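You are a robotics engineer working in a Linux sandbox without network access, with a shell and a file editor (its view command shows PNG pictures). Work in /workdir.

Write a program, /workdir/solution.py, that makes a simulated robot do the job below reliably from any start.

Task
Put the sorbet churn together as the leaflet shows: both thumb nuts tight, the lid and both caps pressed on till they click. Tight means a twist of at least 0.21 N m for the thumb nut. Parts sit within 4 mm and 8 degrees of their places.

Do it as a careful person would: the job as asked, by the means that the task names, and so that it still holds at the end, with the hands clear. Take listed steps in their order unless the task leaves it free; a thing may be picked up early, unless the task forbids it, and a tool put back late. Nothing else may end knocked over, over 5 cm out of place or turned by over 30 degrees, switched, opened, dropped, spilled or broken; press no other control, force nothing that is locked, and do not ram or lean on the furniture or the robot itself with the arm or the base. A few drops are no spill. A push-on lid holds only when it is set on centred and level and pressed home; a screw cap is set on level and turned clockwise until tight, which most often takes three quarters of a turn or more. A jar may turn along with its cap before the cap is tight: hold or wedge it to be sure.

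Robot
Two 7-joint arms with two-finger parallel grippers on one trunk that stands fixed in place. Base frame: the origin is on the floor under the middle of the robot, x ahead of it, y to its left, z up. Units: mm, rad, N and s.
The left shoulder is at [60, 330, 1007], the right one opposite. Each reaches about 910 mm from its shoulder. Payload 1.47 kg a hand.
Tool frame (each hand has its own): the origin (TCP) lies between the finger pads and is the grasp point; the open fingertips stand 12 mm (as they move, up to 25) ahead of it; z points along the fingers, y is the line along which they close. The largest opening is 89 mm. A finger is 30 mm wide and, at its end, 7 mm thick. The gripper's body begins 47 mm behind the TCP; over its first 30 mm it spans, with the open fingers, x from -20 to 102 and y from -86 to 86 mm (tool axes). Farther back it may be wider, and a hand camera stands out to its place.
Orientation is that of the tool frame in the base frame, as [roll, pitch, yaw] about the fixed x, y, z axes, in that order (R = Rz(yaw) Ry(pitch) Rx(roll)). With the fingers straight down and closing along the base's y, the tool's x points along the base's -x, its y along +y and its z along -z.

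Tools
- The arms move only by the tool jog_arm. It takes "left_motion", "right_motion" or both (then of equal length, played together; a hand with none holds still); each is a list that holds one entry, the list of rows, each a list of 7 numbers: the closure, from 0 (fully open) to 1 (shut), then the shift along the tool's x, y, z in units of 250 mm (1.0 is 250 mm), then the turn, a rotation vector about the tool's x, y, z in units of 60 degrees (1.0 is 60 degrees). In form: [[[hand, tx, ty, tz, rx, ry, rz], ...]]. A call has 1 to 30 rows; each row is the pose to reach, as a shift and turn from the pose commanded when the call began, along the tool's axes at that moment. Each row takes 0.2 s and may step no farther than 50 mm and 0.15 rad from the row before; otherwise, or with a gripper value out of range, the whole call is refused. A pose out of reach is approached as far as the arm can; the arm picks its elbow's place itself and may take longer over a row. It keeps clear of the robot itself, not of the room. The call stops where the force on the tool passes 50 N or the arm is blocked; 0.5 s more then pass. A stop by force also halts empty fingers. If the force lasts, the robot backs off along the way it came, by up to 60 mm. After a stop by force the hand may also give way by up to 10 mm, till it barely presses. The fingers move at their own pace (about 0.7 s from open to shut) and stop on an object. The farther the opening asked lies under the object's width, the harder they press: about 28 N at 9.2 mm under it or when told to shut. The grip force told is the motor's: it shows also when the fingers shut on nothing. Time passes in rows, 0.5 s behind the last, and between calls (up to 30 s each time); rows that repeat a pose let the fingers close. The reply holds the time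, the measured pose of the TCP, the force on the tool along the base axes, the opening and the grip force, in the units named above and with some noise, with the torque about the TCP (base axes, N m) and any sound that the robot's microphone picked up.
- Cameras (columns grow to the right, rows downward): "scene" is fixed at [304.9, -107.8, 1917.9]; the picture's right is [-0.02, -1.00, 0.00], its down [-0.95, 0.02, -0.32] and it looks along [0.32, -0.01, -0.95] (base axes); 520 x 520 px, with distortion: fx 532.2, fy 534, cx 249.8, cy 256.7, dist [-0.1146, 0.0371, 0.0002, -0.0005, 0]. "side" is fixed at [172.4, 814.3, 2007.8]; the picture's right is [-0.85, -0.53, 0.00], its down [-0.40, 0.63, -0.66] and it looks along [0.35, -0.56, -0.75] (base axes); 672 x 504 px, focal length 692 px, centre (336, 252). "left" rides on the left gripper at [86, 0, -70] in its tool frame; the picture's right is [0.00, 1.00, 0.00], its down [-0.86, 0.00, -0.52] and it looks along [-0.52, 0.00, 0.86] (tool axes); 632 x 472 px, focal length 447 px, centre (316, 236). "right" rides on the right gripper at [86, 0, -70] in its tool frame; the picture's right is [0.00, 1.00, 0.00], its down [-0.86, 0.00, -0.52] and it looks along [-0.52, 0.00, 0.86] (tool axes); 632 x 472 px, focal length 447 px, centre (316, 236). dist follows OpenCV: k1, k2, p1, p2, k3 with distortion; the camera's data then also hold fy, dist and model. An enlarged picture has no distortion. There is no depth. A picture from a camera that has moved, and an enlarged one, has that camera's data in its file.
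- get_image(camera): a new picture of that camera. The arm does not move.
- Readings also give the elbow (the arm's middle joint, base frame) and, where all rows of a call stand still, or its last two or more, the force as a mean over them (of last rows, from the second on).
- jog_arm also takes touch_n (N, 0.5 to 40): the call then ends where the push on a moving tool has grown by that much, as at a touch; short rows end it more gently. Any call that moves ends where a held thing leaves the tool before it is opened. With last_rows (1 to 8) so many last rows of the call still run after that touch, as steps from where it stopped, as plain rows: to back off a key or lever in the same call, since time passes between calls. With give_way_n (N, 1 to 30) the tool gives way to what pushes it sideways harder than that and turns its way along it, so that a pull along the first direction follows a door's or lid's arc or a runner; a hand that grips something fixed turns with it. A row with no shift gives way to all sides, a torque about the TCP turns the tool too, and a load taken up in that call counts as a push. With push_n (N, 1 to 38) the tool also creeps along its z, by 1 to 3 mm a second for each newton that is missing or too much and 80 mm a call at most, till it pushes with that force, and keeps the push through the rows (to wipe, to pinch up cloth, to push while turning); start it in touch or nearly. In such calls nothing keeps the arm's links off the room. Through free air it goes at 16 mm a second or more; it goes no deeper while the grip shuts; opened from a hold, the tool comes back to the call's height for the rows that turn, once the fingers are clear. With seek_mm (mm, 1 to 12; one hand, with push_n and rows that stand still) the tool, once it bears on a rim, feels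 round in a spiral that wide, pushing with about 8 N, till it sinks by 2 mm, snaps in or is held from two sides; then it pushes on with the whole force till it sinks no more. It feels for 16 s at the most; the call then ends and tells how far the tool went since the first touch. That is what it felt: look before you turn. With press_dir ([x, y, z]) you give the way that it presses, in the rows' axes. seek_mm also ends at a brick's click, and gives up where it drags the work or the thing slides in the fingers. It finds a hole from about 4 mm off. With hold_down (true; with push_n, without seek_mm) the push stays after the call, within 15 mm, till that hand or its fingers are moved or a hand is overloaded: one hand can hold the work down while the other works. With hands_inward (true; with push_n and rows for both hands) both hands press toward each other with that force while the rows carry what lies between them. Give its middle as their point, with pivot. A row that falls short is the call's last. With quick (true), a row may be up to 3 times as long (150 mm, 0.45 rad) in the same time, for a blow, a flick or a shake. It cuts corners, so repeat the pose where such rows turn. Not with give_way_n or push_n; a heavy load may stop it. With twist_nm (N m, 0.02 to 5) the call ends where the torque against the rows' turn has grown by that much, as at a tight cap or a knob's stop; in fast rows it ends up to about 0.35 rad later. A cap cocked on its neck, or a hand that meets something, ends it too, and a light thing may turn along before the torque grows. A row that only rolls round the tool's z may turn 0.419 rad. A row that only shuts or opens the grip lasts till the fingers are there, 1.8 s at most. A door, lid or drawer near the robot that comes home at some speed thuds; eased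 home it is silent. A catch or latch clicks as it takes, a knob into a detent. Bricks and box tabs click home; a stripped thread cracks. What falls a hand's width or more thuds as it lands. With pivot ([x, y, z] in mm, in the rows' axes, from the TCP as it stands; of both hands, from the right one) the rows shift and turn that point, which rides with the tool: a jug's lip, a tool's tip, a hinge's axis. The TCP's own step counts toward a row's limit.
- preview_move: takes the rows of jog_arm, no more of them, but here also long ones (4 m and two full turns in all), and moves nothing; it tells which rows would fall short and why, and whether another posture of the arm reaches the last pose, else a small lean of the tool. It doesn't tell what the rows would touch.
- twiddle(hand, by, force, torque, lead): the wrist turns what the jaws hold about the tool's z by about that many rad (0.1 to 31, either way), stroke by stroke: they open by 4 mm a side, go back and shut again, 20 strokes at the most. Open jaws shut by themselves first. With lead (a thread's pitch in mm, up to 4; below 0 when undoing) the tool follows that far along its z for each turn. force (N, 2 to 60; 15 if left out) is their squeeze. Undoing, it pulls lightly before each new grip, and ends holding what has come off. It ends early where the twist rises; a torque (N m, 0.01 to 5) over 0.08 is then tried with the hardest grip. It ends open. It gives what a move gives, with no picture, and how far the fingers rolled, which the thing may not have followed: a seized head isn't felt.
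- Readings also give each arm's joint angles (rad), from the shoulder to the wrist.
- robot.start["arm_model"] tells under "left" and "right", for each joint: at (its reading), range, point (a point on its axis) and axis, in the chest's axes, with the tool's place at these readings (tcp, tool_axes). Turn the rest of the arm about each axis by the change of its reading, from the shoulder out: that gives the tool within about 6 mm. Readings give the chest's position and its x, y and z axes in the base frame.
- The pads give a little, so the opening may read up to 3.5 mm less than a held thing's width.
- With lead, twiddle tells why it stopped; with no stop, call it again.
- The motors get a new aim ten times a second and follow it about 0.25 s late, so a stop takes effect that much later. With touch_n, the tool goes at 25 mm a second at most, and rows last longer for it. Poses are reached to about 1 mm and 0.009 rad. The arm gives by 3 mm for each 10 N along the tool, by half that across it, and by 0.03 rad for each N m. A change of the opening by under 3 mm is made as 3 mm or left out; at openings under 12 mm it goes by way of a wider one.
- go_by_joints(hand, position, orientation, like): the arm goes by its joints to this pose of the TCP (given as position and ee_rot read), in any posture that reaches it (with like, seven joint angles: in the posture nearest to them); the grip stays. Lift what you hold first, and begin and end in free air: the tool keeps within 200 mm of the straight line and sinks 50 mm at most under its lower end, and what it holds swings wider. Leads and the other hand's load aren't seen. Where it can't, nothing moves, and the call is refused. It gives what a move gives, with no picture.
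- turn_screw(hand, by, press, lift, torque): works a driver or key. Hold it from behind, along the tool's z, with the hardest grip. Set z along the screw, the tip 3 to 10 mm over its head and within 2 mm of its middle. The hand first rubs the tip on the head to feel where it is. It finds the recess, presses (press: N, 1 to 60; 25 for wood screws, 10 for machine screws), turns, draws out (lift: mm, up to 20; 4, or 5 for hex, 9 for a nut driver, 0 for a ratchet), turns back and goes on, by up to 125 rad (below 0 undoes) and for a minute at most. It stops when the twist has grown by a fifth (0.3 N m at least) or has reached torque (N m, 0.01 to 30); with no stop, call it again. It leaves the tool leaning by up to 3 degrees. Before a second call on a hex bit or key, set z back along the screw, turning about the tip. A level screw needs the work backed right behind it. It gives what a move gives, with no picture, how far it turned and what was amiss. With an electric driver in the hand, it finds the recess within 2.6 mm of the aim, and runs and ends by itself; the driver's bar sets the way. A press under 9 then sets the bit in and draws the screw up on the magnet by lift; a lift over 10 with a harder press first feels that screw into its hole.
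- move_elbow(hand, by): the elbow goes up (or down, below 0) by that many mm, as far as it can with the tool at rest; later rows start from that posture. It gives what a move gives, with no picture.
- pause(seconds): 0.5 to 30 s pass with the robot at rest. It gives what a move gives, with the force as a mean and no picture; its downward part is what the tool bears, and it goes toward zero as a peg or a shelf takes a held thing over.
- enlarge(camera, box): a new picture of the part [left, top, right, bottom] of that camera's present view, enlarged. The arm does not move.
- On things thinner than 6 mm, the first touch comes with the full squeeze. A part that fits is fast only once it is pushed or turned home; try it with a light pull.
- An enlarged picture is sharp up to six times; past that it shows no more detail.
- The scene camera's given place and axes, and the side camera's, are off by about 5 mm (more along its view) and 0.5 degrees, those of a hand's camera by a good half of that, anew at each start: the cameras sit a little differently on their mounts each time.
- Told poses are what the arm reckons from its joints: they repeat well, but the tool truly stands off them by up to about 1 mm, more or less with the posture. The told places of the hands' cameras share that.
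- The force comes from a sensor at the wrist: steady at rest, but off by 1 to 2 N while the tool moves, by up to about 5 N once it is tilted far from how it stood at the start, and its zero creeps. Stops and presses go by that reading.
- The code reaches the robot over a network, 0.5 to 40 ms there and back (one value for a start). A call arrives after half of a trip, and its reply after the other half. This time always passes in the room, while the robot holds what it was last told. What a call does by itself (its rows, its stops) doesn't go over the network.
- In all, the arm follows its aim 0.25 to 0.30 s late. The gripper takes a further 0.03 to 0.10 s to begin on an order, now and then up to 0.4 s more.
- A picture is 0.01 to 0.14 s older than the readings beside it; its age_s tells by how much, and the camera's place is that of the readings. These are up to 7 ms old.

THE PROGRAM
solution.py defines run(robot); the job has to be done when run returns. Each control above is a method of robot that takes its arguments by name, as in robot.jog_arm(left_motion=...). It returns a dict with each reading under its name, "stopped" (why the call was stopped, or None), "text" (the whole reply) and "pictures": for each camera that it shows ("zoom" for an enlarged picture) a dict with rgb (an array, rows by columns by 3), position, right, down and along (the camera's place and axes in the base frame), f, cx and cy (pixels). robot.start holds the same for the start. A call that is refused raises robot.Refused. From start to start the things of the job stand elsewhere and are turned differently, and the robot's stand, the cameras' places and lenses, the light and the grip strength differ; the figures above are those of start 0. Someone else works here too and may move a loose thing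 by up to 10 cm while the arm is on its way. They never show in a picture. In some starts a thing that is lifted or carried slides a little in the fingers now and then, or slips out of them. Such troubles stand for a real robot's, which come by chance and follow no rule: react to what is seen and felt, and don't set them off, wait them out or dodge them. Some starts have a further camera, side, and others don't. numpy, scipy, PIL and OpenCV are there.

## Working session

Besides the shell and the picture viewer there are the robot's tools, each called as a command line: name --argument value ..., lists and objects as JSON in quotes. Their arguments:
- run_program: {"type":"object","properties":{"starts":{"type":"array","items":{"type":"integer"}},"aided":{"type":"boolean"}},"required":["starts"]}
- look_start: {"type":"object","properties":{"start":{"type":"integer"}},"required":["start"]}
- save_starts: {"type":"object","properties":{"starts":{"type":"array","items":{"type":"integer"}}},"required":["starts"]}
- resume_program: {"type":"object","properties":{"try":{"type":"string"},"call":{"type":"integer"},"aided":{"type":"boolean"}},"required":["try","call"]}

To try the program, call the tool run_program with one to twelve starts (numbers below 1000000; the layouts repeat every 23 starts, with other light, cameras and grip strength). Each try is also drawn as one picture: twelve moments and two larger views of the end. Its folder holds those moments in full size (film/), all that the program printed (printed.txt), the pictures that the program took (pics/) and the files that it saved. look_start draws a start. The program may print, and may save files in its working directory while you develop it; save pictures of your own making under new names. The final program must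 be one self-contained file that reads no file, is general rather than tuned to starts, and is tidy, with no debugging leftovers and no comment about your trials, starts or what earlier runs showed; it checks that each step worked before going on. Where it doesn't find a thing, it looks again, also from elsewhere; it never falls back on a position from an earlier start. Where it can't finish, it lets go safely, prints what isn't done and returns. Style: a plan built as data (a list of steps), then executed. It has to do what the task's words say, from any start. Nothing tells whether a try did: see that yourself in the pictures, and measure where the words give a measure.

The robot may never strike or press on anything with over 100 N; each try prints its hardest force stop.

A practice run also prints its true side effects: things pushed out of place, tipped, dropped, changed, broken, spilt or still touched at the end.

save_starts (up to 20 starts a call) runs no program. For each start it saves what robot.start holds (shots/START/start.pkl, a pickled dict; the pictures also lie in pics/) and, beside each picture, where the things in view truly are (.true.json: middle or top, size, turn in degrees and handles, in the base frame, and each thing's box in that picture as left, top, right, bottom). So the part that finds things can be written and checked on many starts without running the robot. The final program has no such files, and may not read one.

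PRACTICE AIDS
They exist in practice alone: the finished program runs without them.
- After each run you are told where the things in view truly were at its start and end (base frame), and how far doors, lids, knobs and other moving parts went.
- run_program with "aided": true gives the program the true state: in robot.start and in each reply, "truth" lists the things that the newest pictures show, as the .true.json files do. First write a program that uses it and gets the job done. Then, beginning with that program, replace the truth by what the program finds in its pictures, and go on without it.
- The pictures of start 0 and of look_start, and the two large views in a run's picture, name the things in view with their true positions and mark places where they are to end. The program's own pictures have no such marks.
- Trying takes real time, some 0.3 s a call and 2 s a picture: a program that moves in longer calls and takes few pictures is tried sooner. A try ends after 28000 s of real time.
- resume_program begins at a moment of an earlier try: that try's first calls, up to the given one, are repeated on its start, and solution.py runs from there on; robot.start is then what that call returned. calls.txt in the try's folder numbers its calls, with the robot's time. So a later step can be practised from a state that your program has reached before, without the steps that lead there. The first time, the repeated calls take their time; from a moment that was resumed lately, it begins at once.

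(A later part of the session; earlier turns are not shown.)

```bash
cd /workdir/dev; cat p5_bench.py p6_plan.py
```

```text
# ------------------------------------------------------------------- bench

SEEN = 0.55          # the least likeness at which a thing counts as seen
GONE = 0.38          # the likeness under which a thing is no longer where it was
SURE = 0.7           # the likeness at which no better place is sought for it
STANDING = (3, 3, 0.4, 0.02, 0.02, 3)       # how far the pose of a thing on the table may be off
ASKEW = (4, 4, 4, 6, 6, 5)                  # the same for one that may rest on something else
TUMBLED = (5, 5, 8, 10, 10, 8)              # the same for one that has fallen and is yet to be seen from near
AREA = (480, 1040), (-760, 760)


@dataclass(eq=False)
class Thing:
    kind: Kind
    pose: np.ndarray = None
    score: float = 0.0           # its likeness when last seen; 0 while its place isn't known
    state: str = "loose"         # or "held", "perched" (dropped onto its seat), "fitted", "fixed"
    rough: bool = True           # until a hand's camera has seen it
    askew: bool = False          # it does not stand flat on the table or a tray
    misses: tuple = ()           # the grasps that have failed on it

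    @property
    def position(self):
        return self.pose[:3, 3]

    def distance(self, points, enough):
        return self.kind.shape.distance(self.pose, points, enough)

    def forget(self):
        self.kind, self.state, self.score = self.kind.part, "loose", 0.0


class Bench:
    """What is known of the things on the table."""

    def __init__(self):
        self.things = [Thing(kind) for kind in PARTS + (LEAFLET, TRAY) for _ in range(kind.count)]
        self.tub = self.things[0]
        self.sides = AREA[1]

    def known(self, kind=None, but=()):
        return [thing for thing in self.things if thing.score and thing.state != "held"
                and kind in (None, thing.kind.part) and thing not in but]

    def missing(self):
        return list(dict.fromkeys(thing.kind for thing in self.things if not thing.score))

    def doubtful(self, kind):
        return any(thing.kind is kind and thing.state == "loose" and (thing.rough or thing.score < 0.85)
                   for thing in self.things)

    def churn(self):
        return [self.tub] + [thing for thing in self.things if thing.state == "fitted"]

    def fitted(self, kind):
        return next(thing for thing in self.churn() if thing.kind is kind)

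    def solids(self, but=()):
        return [solid for thing in self.things if thing.score and thing not in but
                for solid in thing.kind.shape.placed(thing.pose)]

    def floor(self, kind, pose):
        """The height at which a thing stands at that place."""
        on_tray = any((np.abs((inverse(tray.pose) @ pose)[:2, 3]) < (148, 118)).all() for tray in self.known(TRAY))
        return TABLE + TRAY_FLOOR * (on_tray and kind is not TRAY)

    def berth(self, points, but=(), enough=25.0):
        """How far the points keep from the things and from the table's sides, up to `enough`."""
        sides = min(points[:, 1].min() - self.sides[0], self.sides[1] - points[:, 1].max())
        return min([enough, sides] + [thing.distance(points, enough) for thing in self.known(but=but)])

    def riders(self, kind):
        """The fitted parts that go along with the tub, or with the crank."""
        return [part for part in self.churn()[1:] if kind is TUB or kind is CRANK and part.kind in (HANDLE, GRIP_CAP)]

    def put(self, thing, pose):
        if thing is self.tub and thing.pose is not None:
            pose = min(TUB.alike(pose), key=lambda other: abs(wrap(yaw_of(other) - yaw_of(thing.pose))))
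        for part in self.riders(thing.kind):
            part.pose = pose @ inverse(thing.pose) @ part.pose
        thing.pose = pose

    def model(self, kind):
        """What a thing of that kind looks like with its riders."""
        parts = [part.kind.shape.moved(inverse(self.fitted(kind).pose) @ part.pose) for part in self.riders(kind)]
        return replace(kind, shape=kind.shape.joined(parts), period=360) if parts else kind

    def around(self, thing):
        """The solids that may hide a thing."""
        return self.solids([thing, *self.riders(thing.kind)])

    def accept(self, thing, pose, score, least=SEEN):
        if score >= least:
            self.put(thing, pose)
            thing.score, thing.rough = score, False
        return score >= least

    def refit(self, view, thing, spread, reach, least=SEEN, guesses=()):
        """Sets a thing's pose right by the picture; tells whether it was seen."""
        kind, others = self.model(thing.kind), self.around(thing)
        finds = [refine(view, kind, pose, others, spread, reach) for pose in (thing.pose, *guesses)]
        return self.accept(thing, *max(finds, key=lambda find: find[1] + 0.08 * (find is finds[0])), least)

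    def refit_part(self, view, part, guesses=()):
        """The same for a fitted part; the crank may have turned."""
        if part.kind is CRANK:
            guesses = [*guesses, *(nudged(part.pose, vec(0, 0, 0, 0, 0, turn)) for turn in range(-45, 46, 5))]
        return self.refit(view, part, part.kind.play, 2.5, 0.4, guesses)

    def review(self, view):
        """Brings the loose things in view up to date, and forgets those that aren't where they were."""
        for thing in self.known():
            kind, is_tub = thing.kind, thing is self.tub
            if thing.state != "loose":
                continue
            exposure = view.exposure(self.model(kind).shape, thing.pose, self.around(thing))
            if exposure < (0.04 if is_tub else 0.35):
                continue
            if kind.grips and not is_tub and not thing.askew:
                thing.pose = shifted(thing.pose, (self.floor(kind, thing.pose) - thing.position[2]) * UP)
            if not thing.rough and self.refit(view, thing, ASKEW if thing.askew else STANDING, 3.0, SURE):
                continue
            if exposure < (0.15 if is_tub else 0.55):
                continue
            pose, score = self.search_near(view, thing)[0]
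            if self.accept(thing, pose, score):
                thing.askew |= kind.standing is not None
                continue
            if kind.grips and not is_tub and self.refit(view, thing, ASKEW, 5.0, SURE + 0.1):
                thing.askew = True
            elif exposure > 0.3 and (thing.rough or kind.grips and score < GONE):
                thing.forget()

    def search(self, view, kind, centres, count, others_at):
        """The likeliest poses of that kind at the centres, each with its likeness."""
        finds, model = [], self.model(kind)
        for pose in itertools.islice(likely_poses(view, model, centres), count):
            if not kind.standing:
                pose[2, 3] = self.floor(kind, pose)
            others = others_at(pose)
            pose, score = refine(view, model, pose, others, (5, 5, 0.4, 0.02, 0.02, 8), 1.5 * kind.step)
            if kind.standing:
                pose, score = refine(view, model, pose, others, TUMBLED, 2.5 * kind.step)
            if view.exposure(model.shape, pose) > 0.55 and view.exposure(model.shape, pose, others) > 0.3:
                finds.append((pose, score))
        return finds

    def search_near(self, view, thing, span=20):
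        """Poses near a thing's own with their likeness, the best first."""
        (x, y, z), others = thing.position, self.around(thing)
        centres = grid((x - span, x + span), (y - span, y + span), z, thing.kind.step)
        finds = [refine(view, self.model(thing.kind), thing.pose, others, STANDING, 6.0)]
        finds += self.search(view, thing.kind, centres, 4, lambda pose: others)
        return sorted(finds, key=lambda find: -find[1])

    def finds_in(self, view, kind):
        """What looks like that kind in the whole picture."""
        def others_at(pose):
            return self.solids(self.rivals(Thing(kind, pose)) + self.churn() * (kind is TUB))

        centres = grid(*AREA, TABLE + TRAY_FLOOR / 2, kind.step)
        if kind.standing:        # it may have landed on the tub
            centres[np.linalg.norm((centres - self.tub.position)[:, :2], axis=1) < 70, 2] = TABLE + 105
        centres = centres[view.inside(view.project(centres), 10)]
        if kind is TRAY:
            loads = vec(*(thing.position for thing in self.known() if thing.kind not in (TUB, TRAY, LEAFLET)))
            centres = centres[(np.linalg.norm(centres[:, None] - loads.reshape(-1, 3), axis=2) < 150).sum(1) > 2]
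        finds = self.search(view, kind, centres, 6 + 3 * kind.count, others_at) if len(centres) else ()
        return [Thing(kind, pose, score, rough=False) for pose, score in finds if score >= SEEN]

    def seek(self, view, kind, rough=False):
        for find in self.finds_in(view, kind):
            self.offer(replace(find, rough=rough))

    def examine(self, views, find):
        """Sets the find of a fallen part right by pictures from several sides; tells whether they bear it out."""
        kind, others, fits = find.kind, self.solids(self.rivals(find)), []
        tilts = (0, 0), (10, 0), (-10, 0), (0, 10), (0, -10)
        for yaw, tilt in itertools.product(range(0, kind.period, 180), tilts):
            start = find.pose @ frame((0, 0, 5 * any(tilt)), spin((*tilt, 0)) @ spin((0, 0, yaw)))
            sights = [Sight(view, kind.shape, lambda x, start=start: nudged(start, x), others) for view in views]
            pose = nudged(start, adjust(sights, TUMBLED, np.geomspace(7, 0.8, 7)))
            shown = [min(0.6, view.exposure(kind.shape, pose, others)) + 0.1 for view in views]
            score = np.average([likeness(view, kind, pose, others) for view in views], weights=shown)
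            fits.append((score - 0.02 * any(tilt), pose))
        score, pose = max(fits, key=lambda fit: fit[0])
        flat = upright(*pose[:2, 3], self.floor(kind, pose), yaw_of(pose))
        find.askew = np.abs(gap_to(flat, pose)).max() > 3
        find.pose = pose if find.askew else flat
        return score > 0.64

    def outline(self):
        """The outline of the part of the table that is known to bear things."""
        points = [apply(thing.pose, thing.kind.shape.skin) for thing in self.known() if thing.kind is not LEAFLET]
        return cv2.convexHull(np.vstack(points)[:, :2].astype(np.float32))

    @staticmethod
    def clash(thing, kind, pose):
        """Whether a thing of that kind at that pose would take this thing's room."""
        if kind is thing.kind and apart(thing.pose, pose) < (200 if kind in (TRAY, LEAFLET) else 15):
            return True
        if thing.kind is RACK or TRAY in (kind, thing.kind) and TUB not in (kind, thing.kind) and kind is not thing.kind:
            return False
        return (thing.distance(apply(pose, kind.shape.skin), 1) < -2
                or kind.shape.distance(pose, apply(thing.pose, thing.kind.shape.skin), 1) < -2)

    def rivals(self, find):
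        return [thing for thing in self.known(but=self.riders(find.kind)) if self.clash(thing, find.kind, find.pose)]

    def place_for(self, find):
        """The thing that the find would be; None if what is known speaks against it."""
        def weight(thing):
            return thing.score * np.ptp(thing.kind.shape.bounds, axis=0).sum() ** 0.3 * (0.8 if thing.rough else 1)

        rivals = self.rivals(find)
        free = [thing for thing in self.things if thing.kind.part is find.kind.part and thing.state == "loose"]
        thing = min(free, key=lambda thing: (thing not in rivals, weight(thing)), default=None)
        if thing and all(other.state == "loose" and weight(other) < weight(find) for other in rivals + [thing]):
            return thing
        return None

    def offer(self, find):
        thing = self.place_for(find)
        if thing:
            for other in self.rivals(find):
                other.forget()
            self.put(thing, find.pose)
            thing.kind, thing.score, thing.rough, thing.askew = find.kind, find.score, find.rough, find.askew


def calibrate(views, tub):
    """From pictures of the tub from several sides: the correction of a hand camera's mount,
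    the tub's pose, and how well these fit."""
    def camera(number, told):
        return lambda x: shifted(told @ nudged(frame(), x[:6]), x[12 + 3 * number:15 + 3 * number])

    views = [copy.copy(view) for view in views]
    sights = [Sight(view, TUB.shape, lambda x: nudged(tub, x[6:12]), camera=camera(number, view.pose))
              for number, view in enumerate(views)]
    spread = [2.5, 2.5, 6, 0.4, 0.4, 0.4] + [10, 10, 0.3, 0.02, 0.02, 4] + [0.4] * 3 * len(views)
    x = adjust(sights, spread, np.geomspace(18, 0.8, 14))
    pose = nudged(tub, x[6:12])
    return nudged(frame(), x[:6]), pose, np.mean([likeness(view, TUB, pose, ()) for view in views])


# ------------------------------------------------------------------ grasps

LEANS = {18: 0, 12: 1, 24: 1, 30: 3, 6: 4, 0: 6, 36: 7, -12: 12, 42: 14}      # each with its cost
STEEP_LEANS = {48: 4, 54: 4, 60: 4, 66: 4}                                    # for standing a fallen part up
GAPS = {7.0: 0, 4.5: 2, 3.0: 6}                                               # between a finger and the part
RELEASE_GAP = 4.5
AWKWARD = 34.0                                                                # the highest cost of a pose that is planned


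def hold_pose(grip, line, tips, lean, roll):
    """The tool's pose in the frame of the part."""
    tip, slope = fingertip(grip.width), math.radians(lean)
    back = float(np.clip(tip * math.tan(slope), -9, 9))
    height = tips + (16 - abs(back)) * abs(math.sin(slope)) + (grip.width / 2 + 12) * abs(math.radians(roll))
    return tool_pose((*grip.at, height), line - 90, lean, roll) @ frame((back, 0, -tip))


def crowding(berth):
    return math.inf if berth < 0.3 else max(0.0, 36 / berth - 3.6)


def bearable(cost):
    return cost if cost < AWKWARD else math.inf


@dataclass
class Grasp:
    hand: Hand
    thing: Thing
    grip: Grip
    tips: float
    pose: np.ndarray         # the tool's
    held: np.ndarray         # the part's, in the frame of the shut tool
    rise: float              # from there, the fingertips are clear of the part
    opening: float = OPEN


class Planner:
    """Chooses how to take and set down a part so that the arm reaches and the gripper has room."""

    def __init__(self, bench, hands):
        self.bench, self.hands = bench, hands

    def berth(self, hand, pose, width, but=()):
        """The room round the gripper; none if it meets the table, or the wrist meets a thing."""
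        points, wrist = apply(pose, gripper_skin(round(min(width, OPEN)))), hand.shoulder + hand.wrist(pose)
        lowest = points[points[:, 2].argmin()]
        if lowest[2] < self.bench.floor(None, frame(lowest)) + 0.3:
            return 0.0
        if wrist[2] < TABLE + 250 and any(thing.distance(wrist[None], 80) < 80 for thing in self.bench.known()):
            return 0.0
        return self.bench.berth(points, but, 10.0)

    def setting(self, hand, thing, width, held, goals, lift):
        """The best of the goals for a part held like that, and its cost."""
        def strain(goal):
            tool = goal @ inverse(held)
            return max(hand.strain(tool), hand.strain(shifted(tool, lift * UP)))

        def room(goal):
            return crowding(self.berth(hand, goal @ inverse(held), width + 2 * RELEASE_GAP,
                                       [thing, *self.bench.riders(thing.kind)]))

        return cheapest([(strain(goal), goal) for goal in goals], room)

    def grasp(self, things, goals, lift, former=None):
        """The best way to take one of the things to one of the goals, or None."""
        kind, options, settings = things[0].kind, [], {}
        for number, (grip, line, tips, lean, roll) in enumerate(self.holds(kind)):
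            hold = hold_pose(grip, line, tips, lean, roll)
            held = inverse(hold)
            plain = grip.cost + {**LEANS, **STEEP_LEANS}[lean] + 3 * abs(roll) + 2 * grip.tips.index(tips)
            rise = max(30.0, kind.top - tips + 15)
            for hand, thing in itertools.product(self.hands, things):
                for alike in kind.alike(thing.pose) if kind is not TUB else [thing.pose]:
                    pose = alike @ hold
                    if hand.margin(pose) > 0:
                        cost = plain + bearable(max(hand.strain(pose), hand.strain(shifted(pose, rise * UP))))
                        for miss in thing.misses:
                            cost += 8 * (miss.tips == tips) + 8 * (abs(miss.pose[:3, 1] @ pose[:3, 1]) > 0.9)
                        if former is not None:
                            cost += 6 * (hand is not former.hand or np.abs(pose - former.pose)[:3, :3].max() > 0.08
                                         or thing is not former.thing)
                        options.append((cost, (number, Grasp(hand, thing, grip, tips, pose, held, rise))))

        def further_cost(option):
            number, grasp = option
            key = number, grasp.hand
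            if key not in settings:
                settings[key] = self.setting(grasp.hand, grasp.thing, grasp.grip.width, grasp.held, goals, lift)[1]
            return settings[key] + bearable(self.choose_opening(grasp)) if settings[key] < AWKWARD else math.inf

        best, _ = cheapest(options, further_cost)

    @staticmethod
    def holds(kind):
        for grip in kind.grips:
            lines = grip.lines or (range(0, int(kind.period), 15) if kind.period else (0,))
            if kind.period == 360 or kind is TUB:
                lines = {(line + flip) % 360 for line in lines for flip in (0, 180)}
            leans = [*LEANS, *STEEP_LEANS] if kind.standing else LEANS
            yield from itertools.product([grip], lines, grip.tips, leans, grip.rolls)

    def choose_opening(self, grasp):
        """Sets how wide the jaws come down; gives the cost of the room that they have."""
        hand, width, thing = grasp.hand, grasp.grip.width, grasp.thing
        shut = self.berth(hand, grasp.pose, width, [thing])

        def room(opening):
            if thing.distance(apply(grasp.pose, gripper_skin(round(opening))), 1.0) < 0.5:
                return math.inf
            return crowding(min(shut, self.berth(hand, grasp.pose, opening, [thing])))

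        if crowding(shut) > AWKWARD:
            return math.inf
        openings = [(cost, min(width + 2 * (gap + grasp.grip.spare), OPEN)) for gap, cost in GAPS.items()]
        grasp.opening, cost = cheapest(openings, room)
        return cost

    def free_spots(self, thing, usable=lambda spot: True):
        """Poses in which the thing could stand clear of all else."""
        outline, spots, chosen, refused = self.bench.outline(), [], [], []
        radius = np.abs(thing.kind.shape.bounds)[:, :2].max()
        for point in grid(*AREA, 0, 30):
            inside = cv2.pointPolygonTest(outline, tuple(point[:2]), True)
            if inside > min(radius, 40) and min(hand.upright_strain(point + 800 * UP) for hand in self.hands) < 5:
                for yaw in range(0, thing.kind.period or 90, 90):
                    pose = upright(*point[:2], self.bench.floor(thing.kind, frame(point)), yaw)
                    berth = self.bench.berth(apply(pose, thing.kind.shape.skin), [thing], 45.0)
                    if berth > 12:
                        spots.append((apart(pose, thing.pose) / 10 - berth, pose))
        for _, pose in sorted(spots, key=lambda spot: spot[0]):
            if len(chosen) < 6 and all(np.abs(gap_to(pose, other)).max() > 50 for other in refused):
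                (chosen if usable(pose) else refused).append(pose)
        return [alike for pose in chosen for alike in thing.kind.alike(pose)]

    def standing_spots(self, thing):
        """Free spots at which a hand could stand the fallen thing up."""
        kind, grip = thing.kind, thing.kind.grips[0]
        held = inverse(hold_pose(grip, 90, grip.tips[0], 60, 0)) @ kind.rest
        return self.free_spots(replace(thing, kind=kind.standing), lambda spot: any(
            self.setting(hand, thing, grip.width, held, kind.standing.alike(spot), 30)[1] < 12 for hand in self.hands))

    def post_strain(self, tub):
        """The cost of each hand working upright over the post on its own side."""
        cost = sum(hand.upright_strain(post_of(tub, hand) + 200 * UP) for hand in self.hands)
        return cost + max(0.0, abs(wrap(yaw_of(tub) - 90, 180)) - 40)

    def slot_strain(self, tub):
        """The cost of the worst slot for the hand on the side of the packs."""
        packs = [pack.position[1] for pack in self.bench.known(PACK) if pack.state == "loose"]
        if not packs:
            return 0.0
        hand, grip = self.hands[int(np.mean(packs) < 0)], PACK.grips[0]
        holds = [hold_pose(grip, line, grip.tips[0], lean, 0) for line in (0, 180) for lean in (12, 24)]
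        slots = [tub @ upright(0, 0, 105, yaw) @ upright(SLOT, 0, 0, 90) for yaw in (45, 135, 225, 315)]
        return min(20.0, max(min(hand.strain(slot @ hold) for hold in holds) for slot in slots))

    def tub_spot(self):
        """Where to draw the tub so that its posts and slots are in reach; None if it can stay."""
        tub, outline = self.bench.tub, self.bench.outline()
        if self.post_strain(tub.pose) < 8 and self.slot_strain(tub.pose) < 12:
            return None
        x, y = tub.position[:2]
        depth = min(50.0, cv2.pointPolygonTest(outline, (x, y), True))
        options = []
        for point in grid((x - 160, x + 60), (y - 80, y + 80), tub.position[2], 13):
            if cv2.pointPolygonTest(outline, tuple(point[:2]), True) >= depth:
                for yaw in range(40, 141, 10):
                    spot = upright(*point, yaw)
                    cost = apart(spot, tub.pose) / 25 + abs(wrap(yaw - yaw_of(tub.pose), 180)) / 20
                    cost += abs(yaw - 90) / 15 + self.post_strain(spot)
                    if cost < AWKWARD:
                        options.append((cost + self.slot_strain(spot), spot))

        def room(spot):
            berths = [self.bench.berth(apply(pose, TUB.shape.skin), self.bench.churn(), 40.0) for pose in slide(tub.pose, spot)]
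            return crowding(min(berths) / 2) + (40 - berths[-1]) / 8

        spot, _ = cheapest(options, room)
        if spot is None:
            raise Trouble("there is no place for the tub where both posts are in reach")
        return slide(tub.pose, spot)[-1]


def post_of(tub, hand):
    """The foot of the post on that hand's side."""
    return max(apply(tub, [(POST, 0, 0), (-POST, 0, 0)]), key=lambda point: point[1] * hand.side)


def slide(start, goal):
    """The tub's poses on its way across the table, by the least turn."""
    turn = wrap(yaw_of(goal) - yaw_of(start), 180)
    count = max(1, math.ceil(apart(start, goal) / 12), math.ceil(abs(turn) / 5))
    way = vec(*(goal - start)[:3, 3], 0, 0, turn)
    return [nudged(start, way * (i + 1) / count) for i in range(count)]
```

```bash
cd /workdir/dev; sed -n 1,370p p7_job.py
```

```text
# --------------------------------------------------------------------- job

CLEAR_HEIGHT = TABLE + 178       # over every loose part
BAR_TOP = 144.0
PITCH = 1.25
TIGHT = 0.28                     # N m as read, well over the 0.21 asked for

# Ways in which a load may be off in the jaws: the first guesses (ahead, up, swung), and the spread
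# round each (ahead, aside, up, and turned about these lines).
GRIPPED = [(ahead, 0, 0) for ahead in (0, 2, -2)], (1.5, 0.3, 0.08, 0.3, 0.3, 1.5)
HELD = [(0, 0, swing) for swing in (0, 2, -2, 5, -5, 9, -9)], (0.7, 0.1, 0.1, 0.3, 1.2, 0.6)
SLID = [(0, -slid, swing) for slid in (0, 4, 8) for swing in (0, 6, -6, 14, -14)], (0.7, 0.1, 2, 0.3, 2.5, 0.6)

# Where a load that bears on an edge is tried next, from where it was aimed.
HOPS = [vec(0, 0, 0), *ring_of(1.2, 0), *ring_of(2.3, 0, 10)]


@dataclass
class Fit:
    """How a part goes on: its seat in the frame of the part `on`, and the points, each in the
    frame of the part that guides it there, that its foot passes on the way down."""
    kind: Kind
    on: Kind
    seat: tuple
    gates: list
    yaws: tuple = (0,)
    back: float = 25.0           # how far the hand stands back from the first gate to see it
    slack: float = 6.0           # stopped no higher than this over its seat, it is in
    peg: float = 0.0             # the radius of the stud or pin whose end is just under the first gate
    droop: float = 0.0           # how it settles about its y once it is let go
    click: bool = False


class Job:
    def __init__(self, robot):
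        self.robot = robot
        self.hands = [Hand(robot, "left"), Hand(robot, "right")]
        self.bench = Bench()
        self.planner = Planner(self.bench, self.hands)
        self.calibrated_at = None

    # Moving about

    def room(self, hand, poses):
        skin = hand.skin()
        return min(self.bench.berth(apply(pose, skin)) for pose in poses)

    def travel(self, hand, goal, alone=True):
        """Takes the tool to the goal: up over the things, across, and down with care."""
        for other in self.hands:
            if alone and other is not hand:
                self.park(other)
        hand.reset()
        goal = hand.within_reach(goal)
        direct = hand.between(hand.pose, goal, 10)
        low = min(self.lowest(hand, pose) for pose in direct) < TABLE + 12
        if low or apart(hand.pose, goal) > 45 or self.room(hand, direct) < 6:
            for height in np.arange(max(hand.pose[2, 3], goal[2, 3]), 1200, 15):
                top, over = (hand.within_reach(shifted(pose, (height - pose[2, 3]) * UP)) for pose in (hand.pose, goal))
                bridge = [top] + hand.between(top, over, 20)
                if min(self.lowest(hand, top), self.lowest(hand, over)) >= CLEAR_HEIGHT and self.room(hand, bridge) > 15:
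                    break
            else:
                raise Trouble("there is no free way for the hand")
            if top[2, 3] > hand.pose[2, 3] + 2:
                hand.go(top, 30)
            hand.raise_elbow()
            hand.go(over)
            hand.reset()
        if self.lowest(hand, goal) >= CLEAR_HEIGHT and self.room(hand, [goal]) > 15:
            hand.go(goal, 25)
        elif not hand.go(goal, 8, touch_n=8):
            raise Trouble("the hand touched something on its way")
        if np.abs(gap_to(goal, hand.pose)).max() > 8:
            raise Trouble("the arm fell short")

    @staticmethod
    def lowest(hand, pose):
        return apply(pose, hand.skin())[:, 2].min()

    def park(self, hand):
        if not hand.resting:
            hand.reset()
            if self.lowest(hand, hand.pose) < CLEAR_HEIGHT + 90:
                hand.go(hand.within_reach(shifted(hand.pose, (CLEAR_HEIGHT + 90 - self.lowest(hand, hand.pose)) * UP)))
            hand.rest()

    # Looking

    def look(self, hand):
        view = hand.look([solid for other in self.hands if other is not hand for solid in other.solids()])
        if hand.load:
            self.find_in_grip(hand, view)
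        self.bench.review(view)
        return view

    def find_in_grip(self, hand, view, case=None):
        """Sets right where the load sits between the jaws; a load that has slid shows in their opening."""
        starts, spread = case or (SLID if abs(hand.width - hand.load_width) > 0.15 else HELD)
        kind, others, former = self.bench.model(hand.load.kind), self.bench.around(hand.load), hand.pose @ hand.held
        pinch = upright(*apply(hand.pose, (0, 0, fingertip(hand.width) - 6)), yaw_of(hand.pose))
        swing_cost = 0.004 if starts is SLID[0] else 0.002 + 0.3 / kind.top
        finds = [(max(0.45, likeness(view, kind, former, others) + 0.04 * (case is None)), former)]
        for ahead, up, swing in starts:
            start = nudged(frame(), vec(ahead, 0, up, 0, swing, 0)) @ inverse(pinch) @ former
            sight = Sight(view, kind.shape, lambda x, start=start: pinch @ nudged(frame(), x) @ start, others)
            pose = sight.place(adjust([sight], spread, np.geomspace(2.5, 0.5, 5)))
            cost = np.abs(gap_to(pose, former)) @ (0.015, 0.015, 0.004, swing_cost, swing_cost, 0)
            finds.append((likeness(view, kind, pose, others) - cost, pose))
        pose = max(finds, key=lambda find: find[0])[1]
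        hand.held, hand.load_width = inverse(hand.pose) @ pose, hand.width
        self.bench.put(hand.load, pose)

    def look_down(self, point, height=370):
        """A picture from straight over the point, by the hand on that side."""
        hand = self.hands[int(point[1] < self.bench.tub.position[1] if self.bench.tub.score else point[1] < 0)]
        poses = [camera_on(vec(*point[:2], TABLE), height, 0, lean) for lean in (PLUMB, 24, 16, 8)]
        self.travel(hand, next((pose for pose in poses if hand.bend(pose) > 22), poses[-1]))
        return self.look(hand)

    def look_over(self, kinds):
        """Seeks these kinds in the pictures of the fixed cameras."""
        for hand in self.hands:
            self.park(hand)
        for camera in ("scene", "side"):
            wanted = [kind for kind in self.bench.missing() if kind in kinds]
            if wanted and camera in self.robot.start["pictures"]:
                view = View(self.robot.get_image(camera=camera)["pictures"][camera])
                for kind in wanted:
                    self.bench.seek(view, kind, rough=True)

    def look_for(self, kind, point):
        """Seeks a thing round that point. What looks like it fallen over is viewed from both its ends."""
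        view = self.look_down(point)
        self.bench.seek(view, kind)
        finds = [find for fallen in FALLEN if fallen.part is kind and self.bench.doubtful(kind)
                 for find in self.bench.finds_in(view, fallen) if find.score > SURE]
        finds, seen = sorted(finds, key=lambda find: -find.score), []
        for find in finds:
            fresh = len(seen) < 3 and all(apart(find.pose, pose) > 25 for pose in seen)
            if fresh and self.bench.place_for(find):
                seen.append(find.pose)
                views = [self.look_down(end) for end in apply(find.pose, [(90, 0, 0), (-90, 0, 0)])]
                if self.bench.examine([view, *views], find):
                    self.bench.offer(find)

    def hunt(self, kind, everywhere):
        """Looks for the missing things of that kind where they were last, from afar, and then all over the table."""
        things = [thing for thing in self.bench.things if thing.kind.part is kind]
        last = [thing.position for thing in things if not thing.score and thing.pose is not None]
        sweep = grid((620, 820), (self.bench.sides[0] + 200, self.bench.sides[1] - 150), TABLE, 190)
        for point in [*last, None, *sweep[:len(sweep) * everywhere]]:
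            if kind in self.bench.missing():
                if point is None:
                    self.look_over([kind])
                else:
                    self.look_for(kind, point)
            for thing in things:
                if thing.score and thing.rough:
                    self.look_for(kind, thing.position)

    def find(self, kind):
        """The things of that kind that are still to be fitted."""
        for _ in range(2):
            for state in ("perched", "loose"):
                things = [thing for thing in self.bench.known(kind) if thing.state == state and not thing.rough]
                if things:
                    return things
            self.hunt(kind, everywhere=True)
        raise Trouble(f"no {kind.name} is to be seen")

    def find_all(self):
        self.look_over(self.bench.missing())
        if self.bench.known(TRAY):
            span = self.bench.outline()[:, 0, 1]
            self.bench.sides = min(span.min() - 85, -500), max(span.max() + 120, 500)
        if not self.bench.tub.score:
            self.find(TUB)

    def calibrate_cameras(self):
        """Finds how each hand's camera sits on its mount, from pictures of the tub."""
        tub = self.bench.tub
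        if self.calibrated_at is not None and np.abs(gap_to(tub.pose, self.calibrated_at)).max() < 15:
            return
        for hand in self.hands:
            views = []
            for turn in (0, -50, -100, 50, 100):
                poses = [camera_on(tub.position + 90 * UP, distance, hand.azimuth(tub.pose) + turn, lean)
                         for lean in (22, 31, 12, 38, 2, -12) for distance in (260, 310)]
                poses = [pose for pose in poses if hand.strain(pose) < 25 and self.lowest(hand, pose) > CLEAR_HEIGHT]
                if poses:
                    self.travel(hand, poses[0])
                    views.append(hand.look())
            for start in (pose for view in views for pose, _ in self.bench.search_near(view, tub, 30)[:2]):
                mount, pose, score = calibrate(views, start)
                if score > SURE:
                    break
            else:
                tub.forget()
                self.look_over([TUB])
                raise Trouble("the tub is not where it was seen")
            hand.lens = hand.lens @ mount
            self.bench.put(tub, pose)
            tub.score, tub.rough = score, False
        self.calibrated_at = tub.pose

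    def survey(self):
        """Looks from near at all things whose places are in doubt."""
        views = []
        for thing in sorted(self.bench.known(), key=lambda thing: thing.kind is not TRAY):
            if thing.score and thing.kind is not LEAFLET and (thing.rough or thing.kind is TRAY and thing.score < 0.85):
                views.append(self.look_down(thing.position + (15, 0, 0)))
        for kind in (TRAY, *PARTS):
            for view in views:
                if self.bench.doubtful(kind):
                    self.bench.seek(view, kind)
                    self.bench.review(view)
        for kind in PARTS:
            self.hunt(kind, everywhere=False)
        if not self.bench.known(RACK):
            self.bench.things += [Thing(RACK, pack.pose, 1.0, "fixed", False) for pack in self.bench.known(PACK)]

    # Taking and setting down

    def grab(self, kind, goals, lift):
        """Shuts the jaws on a thing of that kind, in a way that suits the goals."""
        grasp = None
        for _ in range(8):
            things = [thing for thing in self.find(kind.part) if thing.kind is kind]
            if not things:
                raise Trouble(f"the {kind.name} has tumbled")
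            former, grasp = grasp, self.planner.grasp(things, goals(), lift, grasp)
            if grasp is None:
                return None
            hand = grasp.hand
            off = np.abs(gap_to(shifted(grasp.pose, grasp.rise * UP), hand.pose))
            if former is not None and off.max() < 6:
                break
            near = former is not None and off[:2].max() < 30
            self.travel(hand, shifted(grasp.pose, (grasp.rise + (0 if near else 95)) * UP))
            hand.set_jaws(grasp.opening)
            view = self.look(hand)
            if not grasp.thing.score:
                self.bench.seek(view, kind.part)
        else:
            raise Trouble(f"the {kind.name} is seen somewhere else each time")
        hand.set_jaws(grasp.opening)
        hand.reset()
        hand.descend(grasp.pose, (grasp.rise - 6, grasp.rise - 14, 0))
        if hand.pose[2, 3] > grasp.pose[2, 3] + 2.5:
            grasp.thing.misses += (grasp,)
            raise Trouble(f"the fingers met something beside the {kind.name}")
        miss = (inverse(hand.pose) @ grasp.pose)[:3, 3] * (1, 0, 1)
        hand.set_jaws(0)
        if not -4 < hand.width - grasp.grip.width < 2.5 + grasp.grip.spare:
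            hand.set_jaws(grasp.opening)
            grasp.thing.misses += (grasp,)
            grasp.thing.forget()
            raise Trouble(f"the jaws did not close on the {kind.name}")
        hand.load, hand.held, hand.load_width = grasp.thing, shifted(grasp.held, miss), hand.width
        hand.load.state = "held"
        self.find_in_grip(hand, hand.look(), GRIPPED)
        return hand

    def pick(self, kind, goals, lift):
        """Lifts a thing of that kind; one that can't be taken straight to a goal is first stood elsewhere."""
        hand = self.grab(kind, goals, lift)
        if hand is None:
            thing = next(thing for thing in self.find(kind.part) if thing.kind is kind)
            spots = self.planner.free_spots(
                thing, lambda spot: self.planner.grasp([replace(thing, pose=spot)], goals(), lift))
            hand = self.grab(kind, lambda: spots, 30)
            if hand is not None:
                hand.shift(30 * UP, 10)
                self.set_down(hand, spots)
                hand = self.grab(kind, goals, lift)
        if hand is None:
            raise Trouble(f"the {kind.name} can't be gripped where it stands")
        hand.shift(30 * UP, 10)
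        return hand

    def release(self, hand, state):
        """Opens the jaws and lifts them clear."""
        thing = hand.load
        self.bench.put(thing, hand.pose @ hand.held)
        thing.state, hand.load = state, None
        hand.set_jaws(hand.width + 2 * (RELEASE_GAP + thing.kind.grips[0].spare) + 1)
        top = thing.position[2] + thing.kind.top
        hand.go(hand.within_reach(shifted(hand.aim, (top + 35 - self.lowest(hand, hand.pose)) * UP)), 15)
        hand.reset()

    def set_down(self, hand, spots):
        """Stands the load on one of the spots."""
        thing = hand.load
        for _ in range(2):
            spot, _ = self.planner.setting(hand, thing, hand.width, hand.held, spots, 30)
            if spot is None:
                raise Trouble(f"there is no free spot for the {thing.kind.name}")
            held = hand.held
            self.travel(hand, shifted(spot @ inverse(held), 25 * UP))
            self.look(hand)
            if np.abs(gap_to(hand.held, held)).max() < 2:
                break
        idle = hand.force
        hand.shift(-40 * UP, 2, touch_n=4)
        hand.relieve(idle)
        self.release(hand, "loose")
        thing.pose, thing.askew = spot, False

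    def stand_up(self, thing):
        """Takes a fallen part with the hand leaning one way, and sets it upright leaning the other way."""
        kind, spots = thing.kind, self.planner.standing_spots(thing)
        hand = self.pick(kind, lambda: [spot @ inverse(kind.rest) for spot in spots], 30)
        load = hand.load
        load.kind, load.pose, hand.held = kind.standing, load.pose @ kind.rest, hand.held @ kind.rest
        self.set_down(hand, spots)
        load.forget()
        self.look_for(kind.standing, load.position)

    def draw_tub(self):
        """Slides the tub to where each hand reaches the post on its side."""
        tub = self.find(TUB)[0]
        for _ in range(3):
            spot = self.planner.tub_spot()
            if spot is None:
                break
            hand = self.grab(TUB, lambda: [slide(tub.pose, spot)[-1]], 0)
            if hand is None:
                raise Trouble("the tub can't be gripped")
            way = [pose @ inverse(hand.held) for pose in slide(tub.pose, spot)]
            hand.follow([shifted(pose, 1.5 * UP) for pose in way] + [way[-1]])
            self.release(hand, "loose")
            self.bench.put(tub, upright(*tub.position[:2], TABLE, yaw_of(tub.pose)))
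            self.look_down(tub.position)
            if apart(self.find(TUB)[0].pose, spot) < 8:
                break
        if not self.bench.riders(TUB):
            tub.pose = min(TUB.alike(tub.pose), key=lambda pose: abs(wrap(yaw_of(pose) - 90)))

    # Fitting

    def seats(self, fit):
        self.find(TUB)
        base = self.bench.fitted(fit.on).pose
        return [alike for yaw in fit.yaws for alike in fit.kind.alike(base @ upright(*fit.seat, yaw))]

    def gates(self, fit, seat):
        return [frame(apply(self.bench.fitted(guide).pose, point), seat[:3, :3]) for guide, point in fit.gates]

    def fit_part(self, fit):
        self.reclaim(fit)
        self.survey()
        if self.planner.post_strain(self.find(TUB)[0].pose) > 25 and BAR not in (part.kind for part in self.bench.churn()):
            self.draw_tub()
        for thing in self.find(fit.kind):
            if thing.kind.standing:
                self.stand_up(thing)
        seat = self.seats(fit)[0]
        lift = (self.gates(fit, seat)[0] - seat)[2, 3] + 15
        hand = self.pick(fit.kind, lambda: self.seats(fit), lift)
        for _ in range(2):
            seat = self.take_aim(hand, fit, lift)
            if self.insert(hand, fit, seat):
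                break
            if not hand.go(hand.within_reach(shifted(seat @ inverse(hand.held), lift * UP)), 3, touch_n=6):
                hand.shift(-2 * UP, 2)
                self.release(hand, "perched")
                raise Trouble(f"the {fit.kind.name} sticks on its way in")
```

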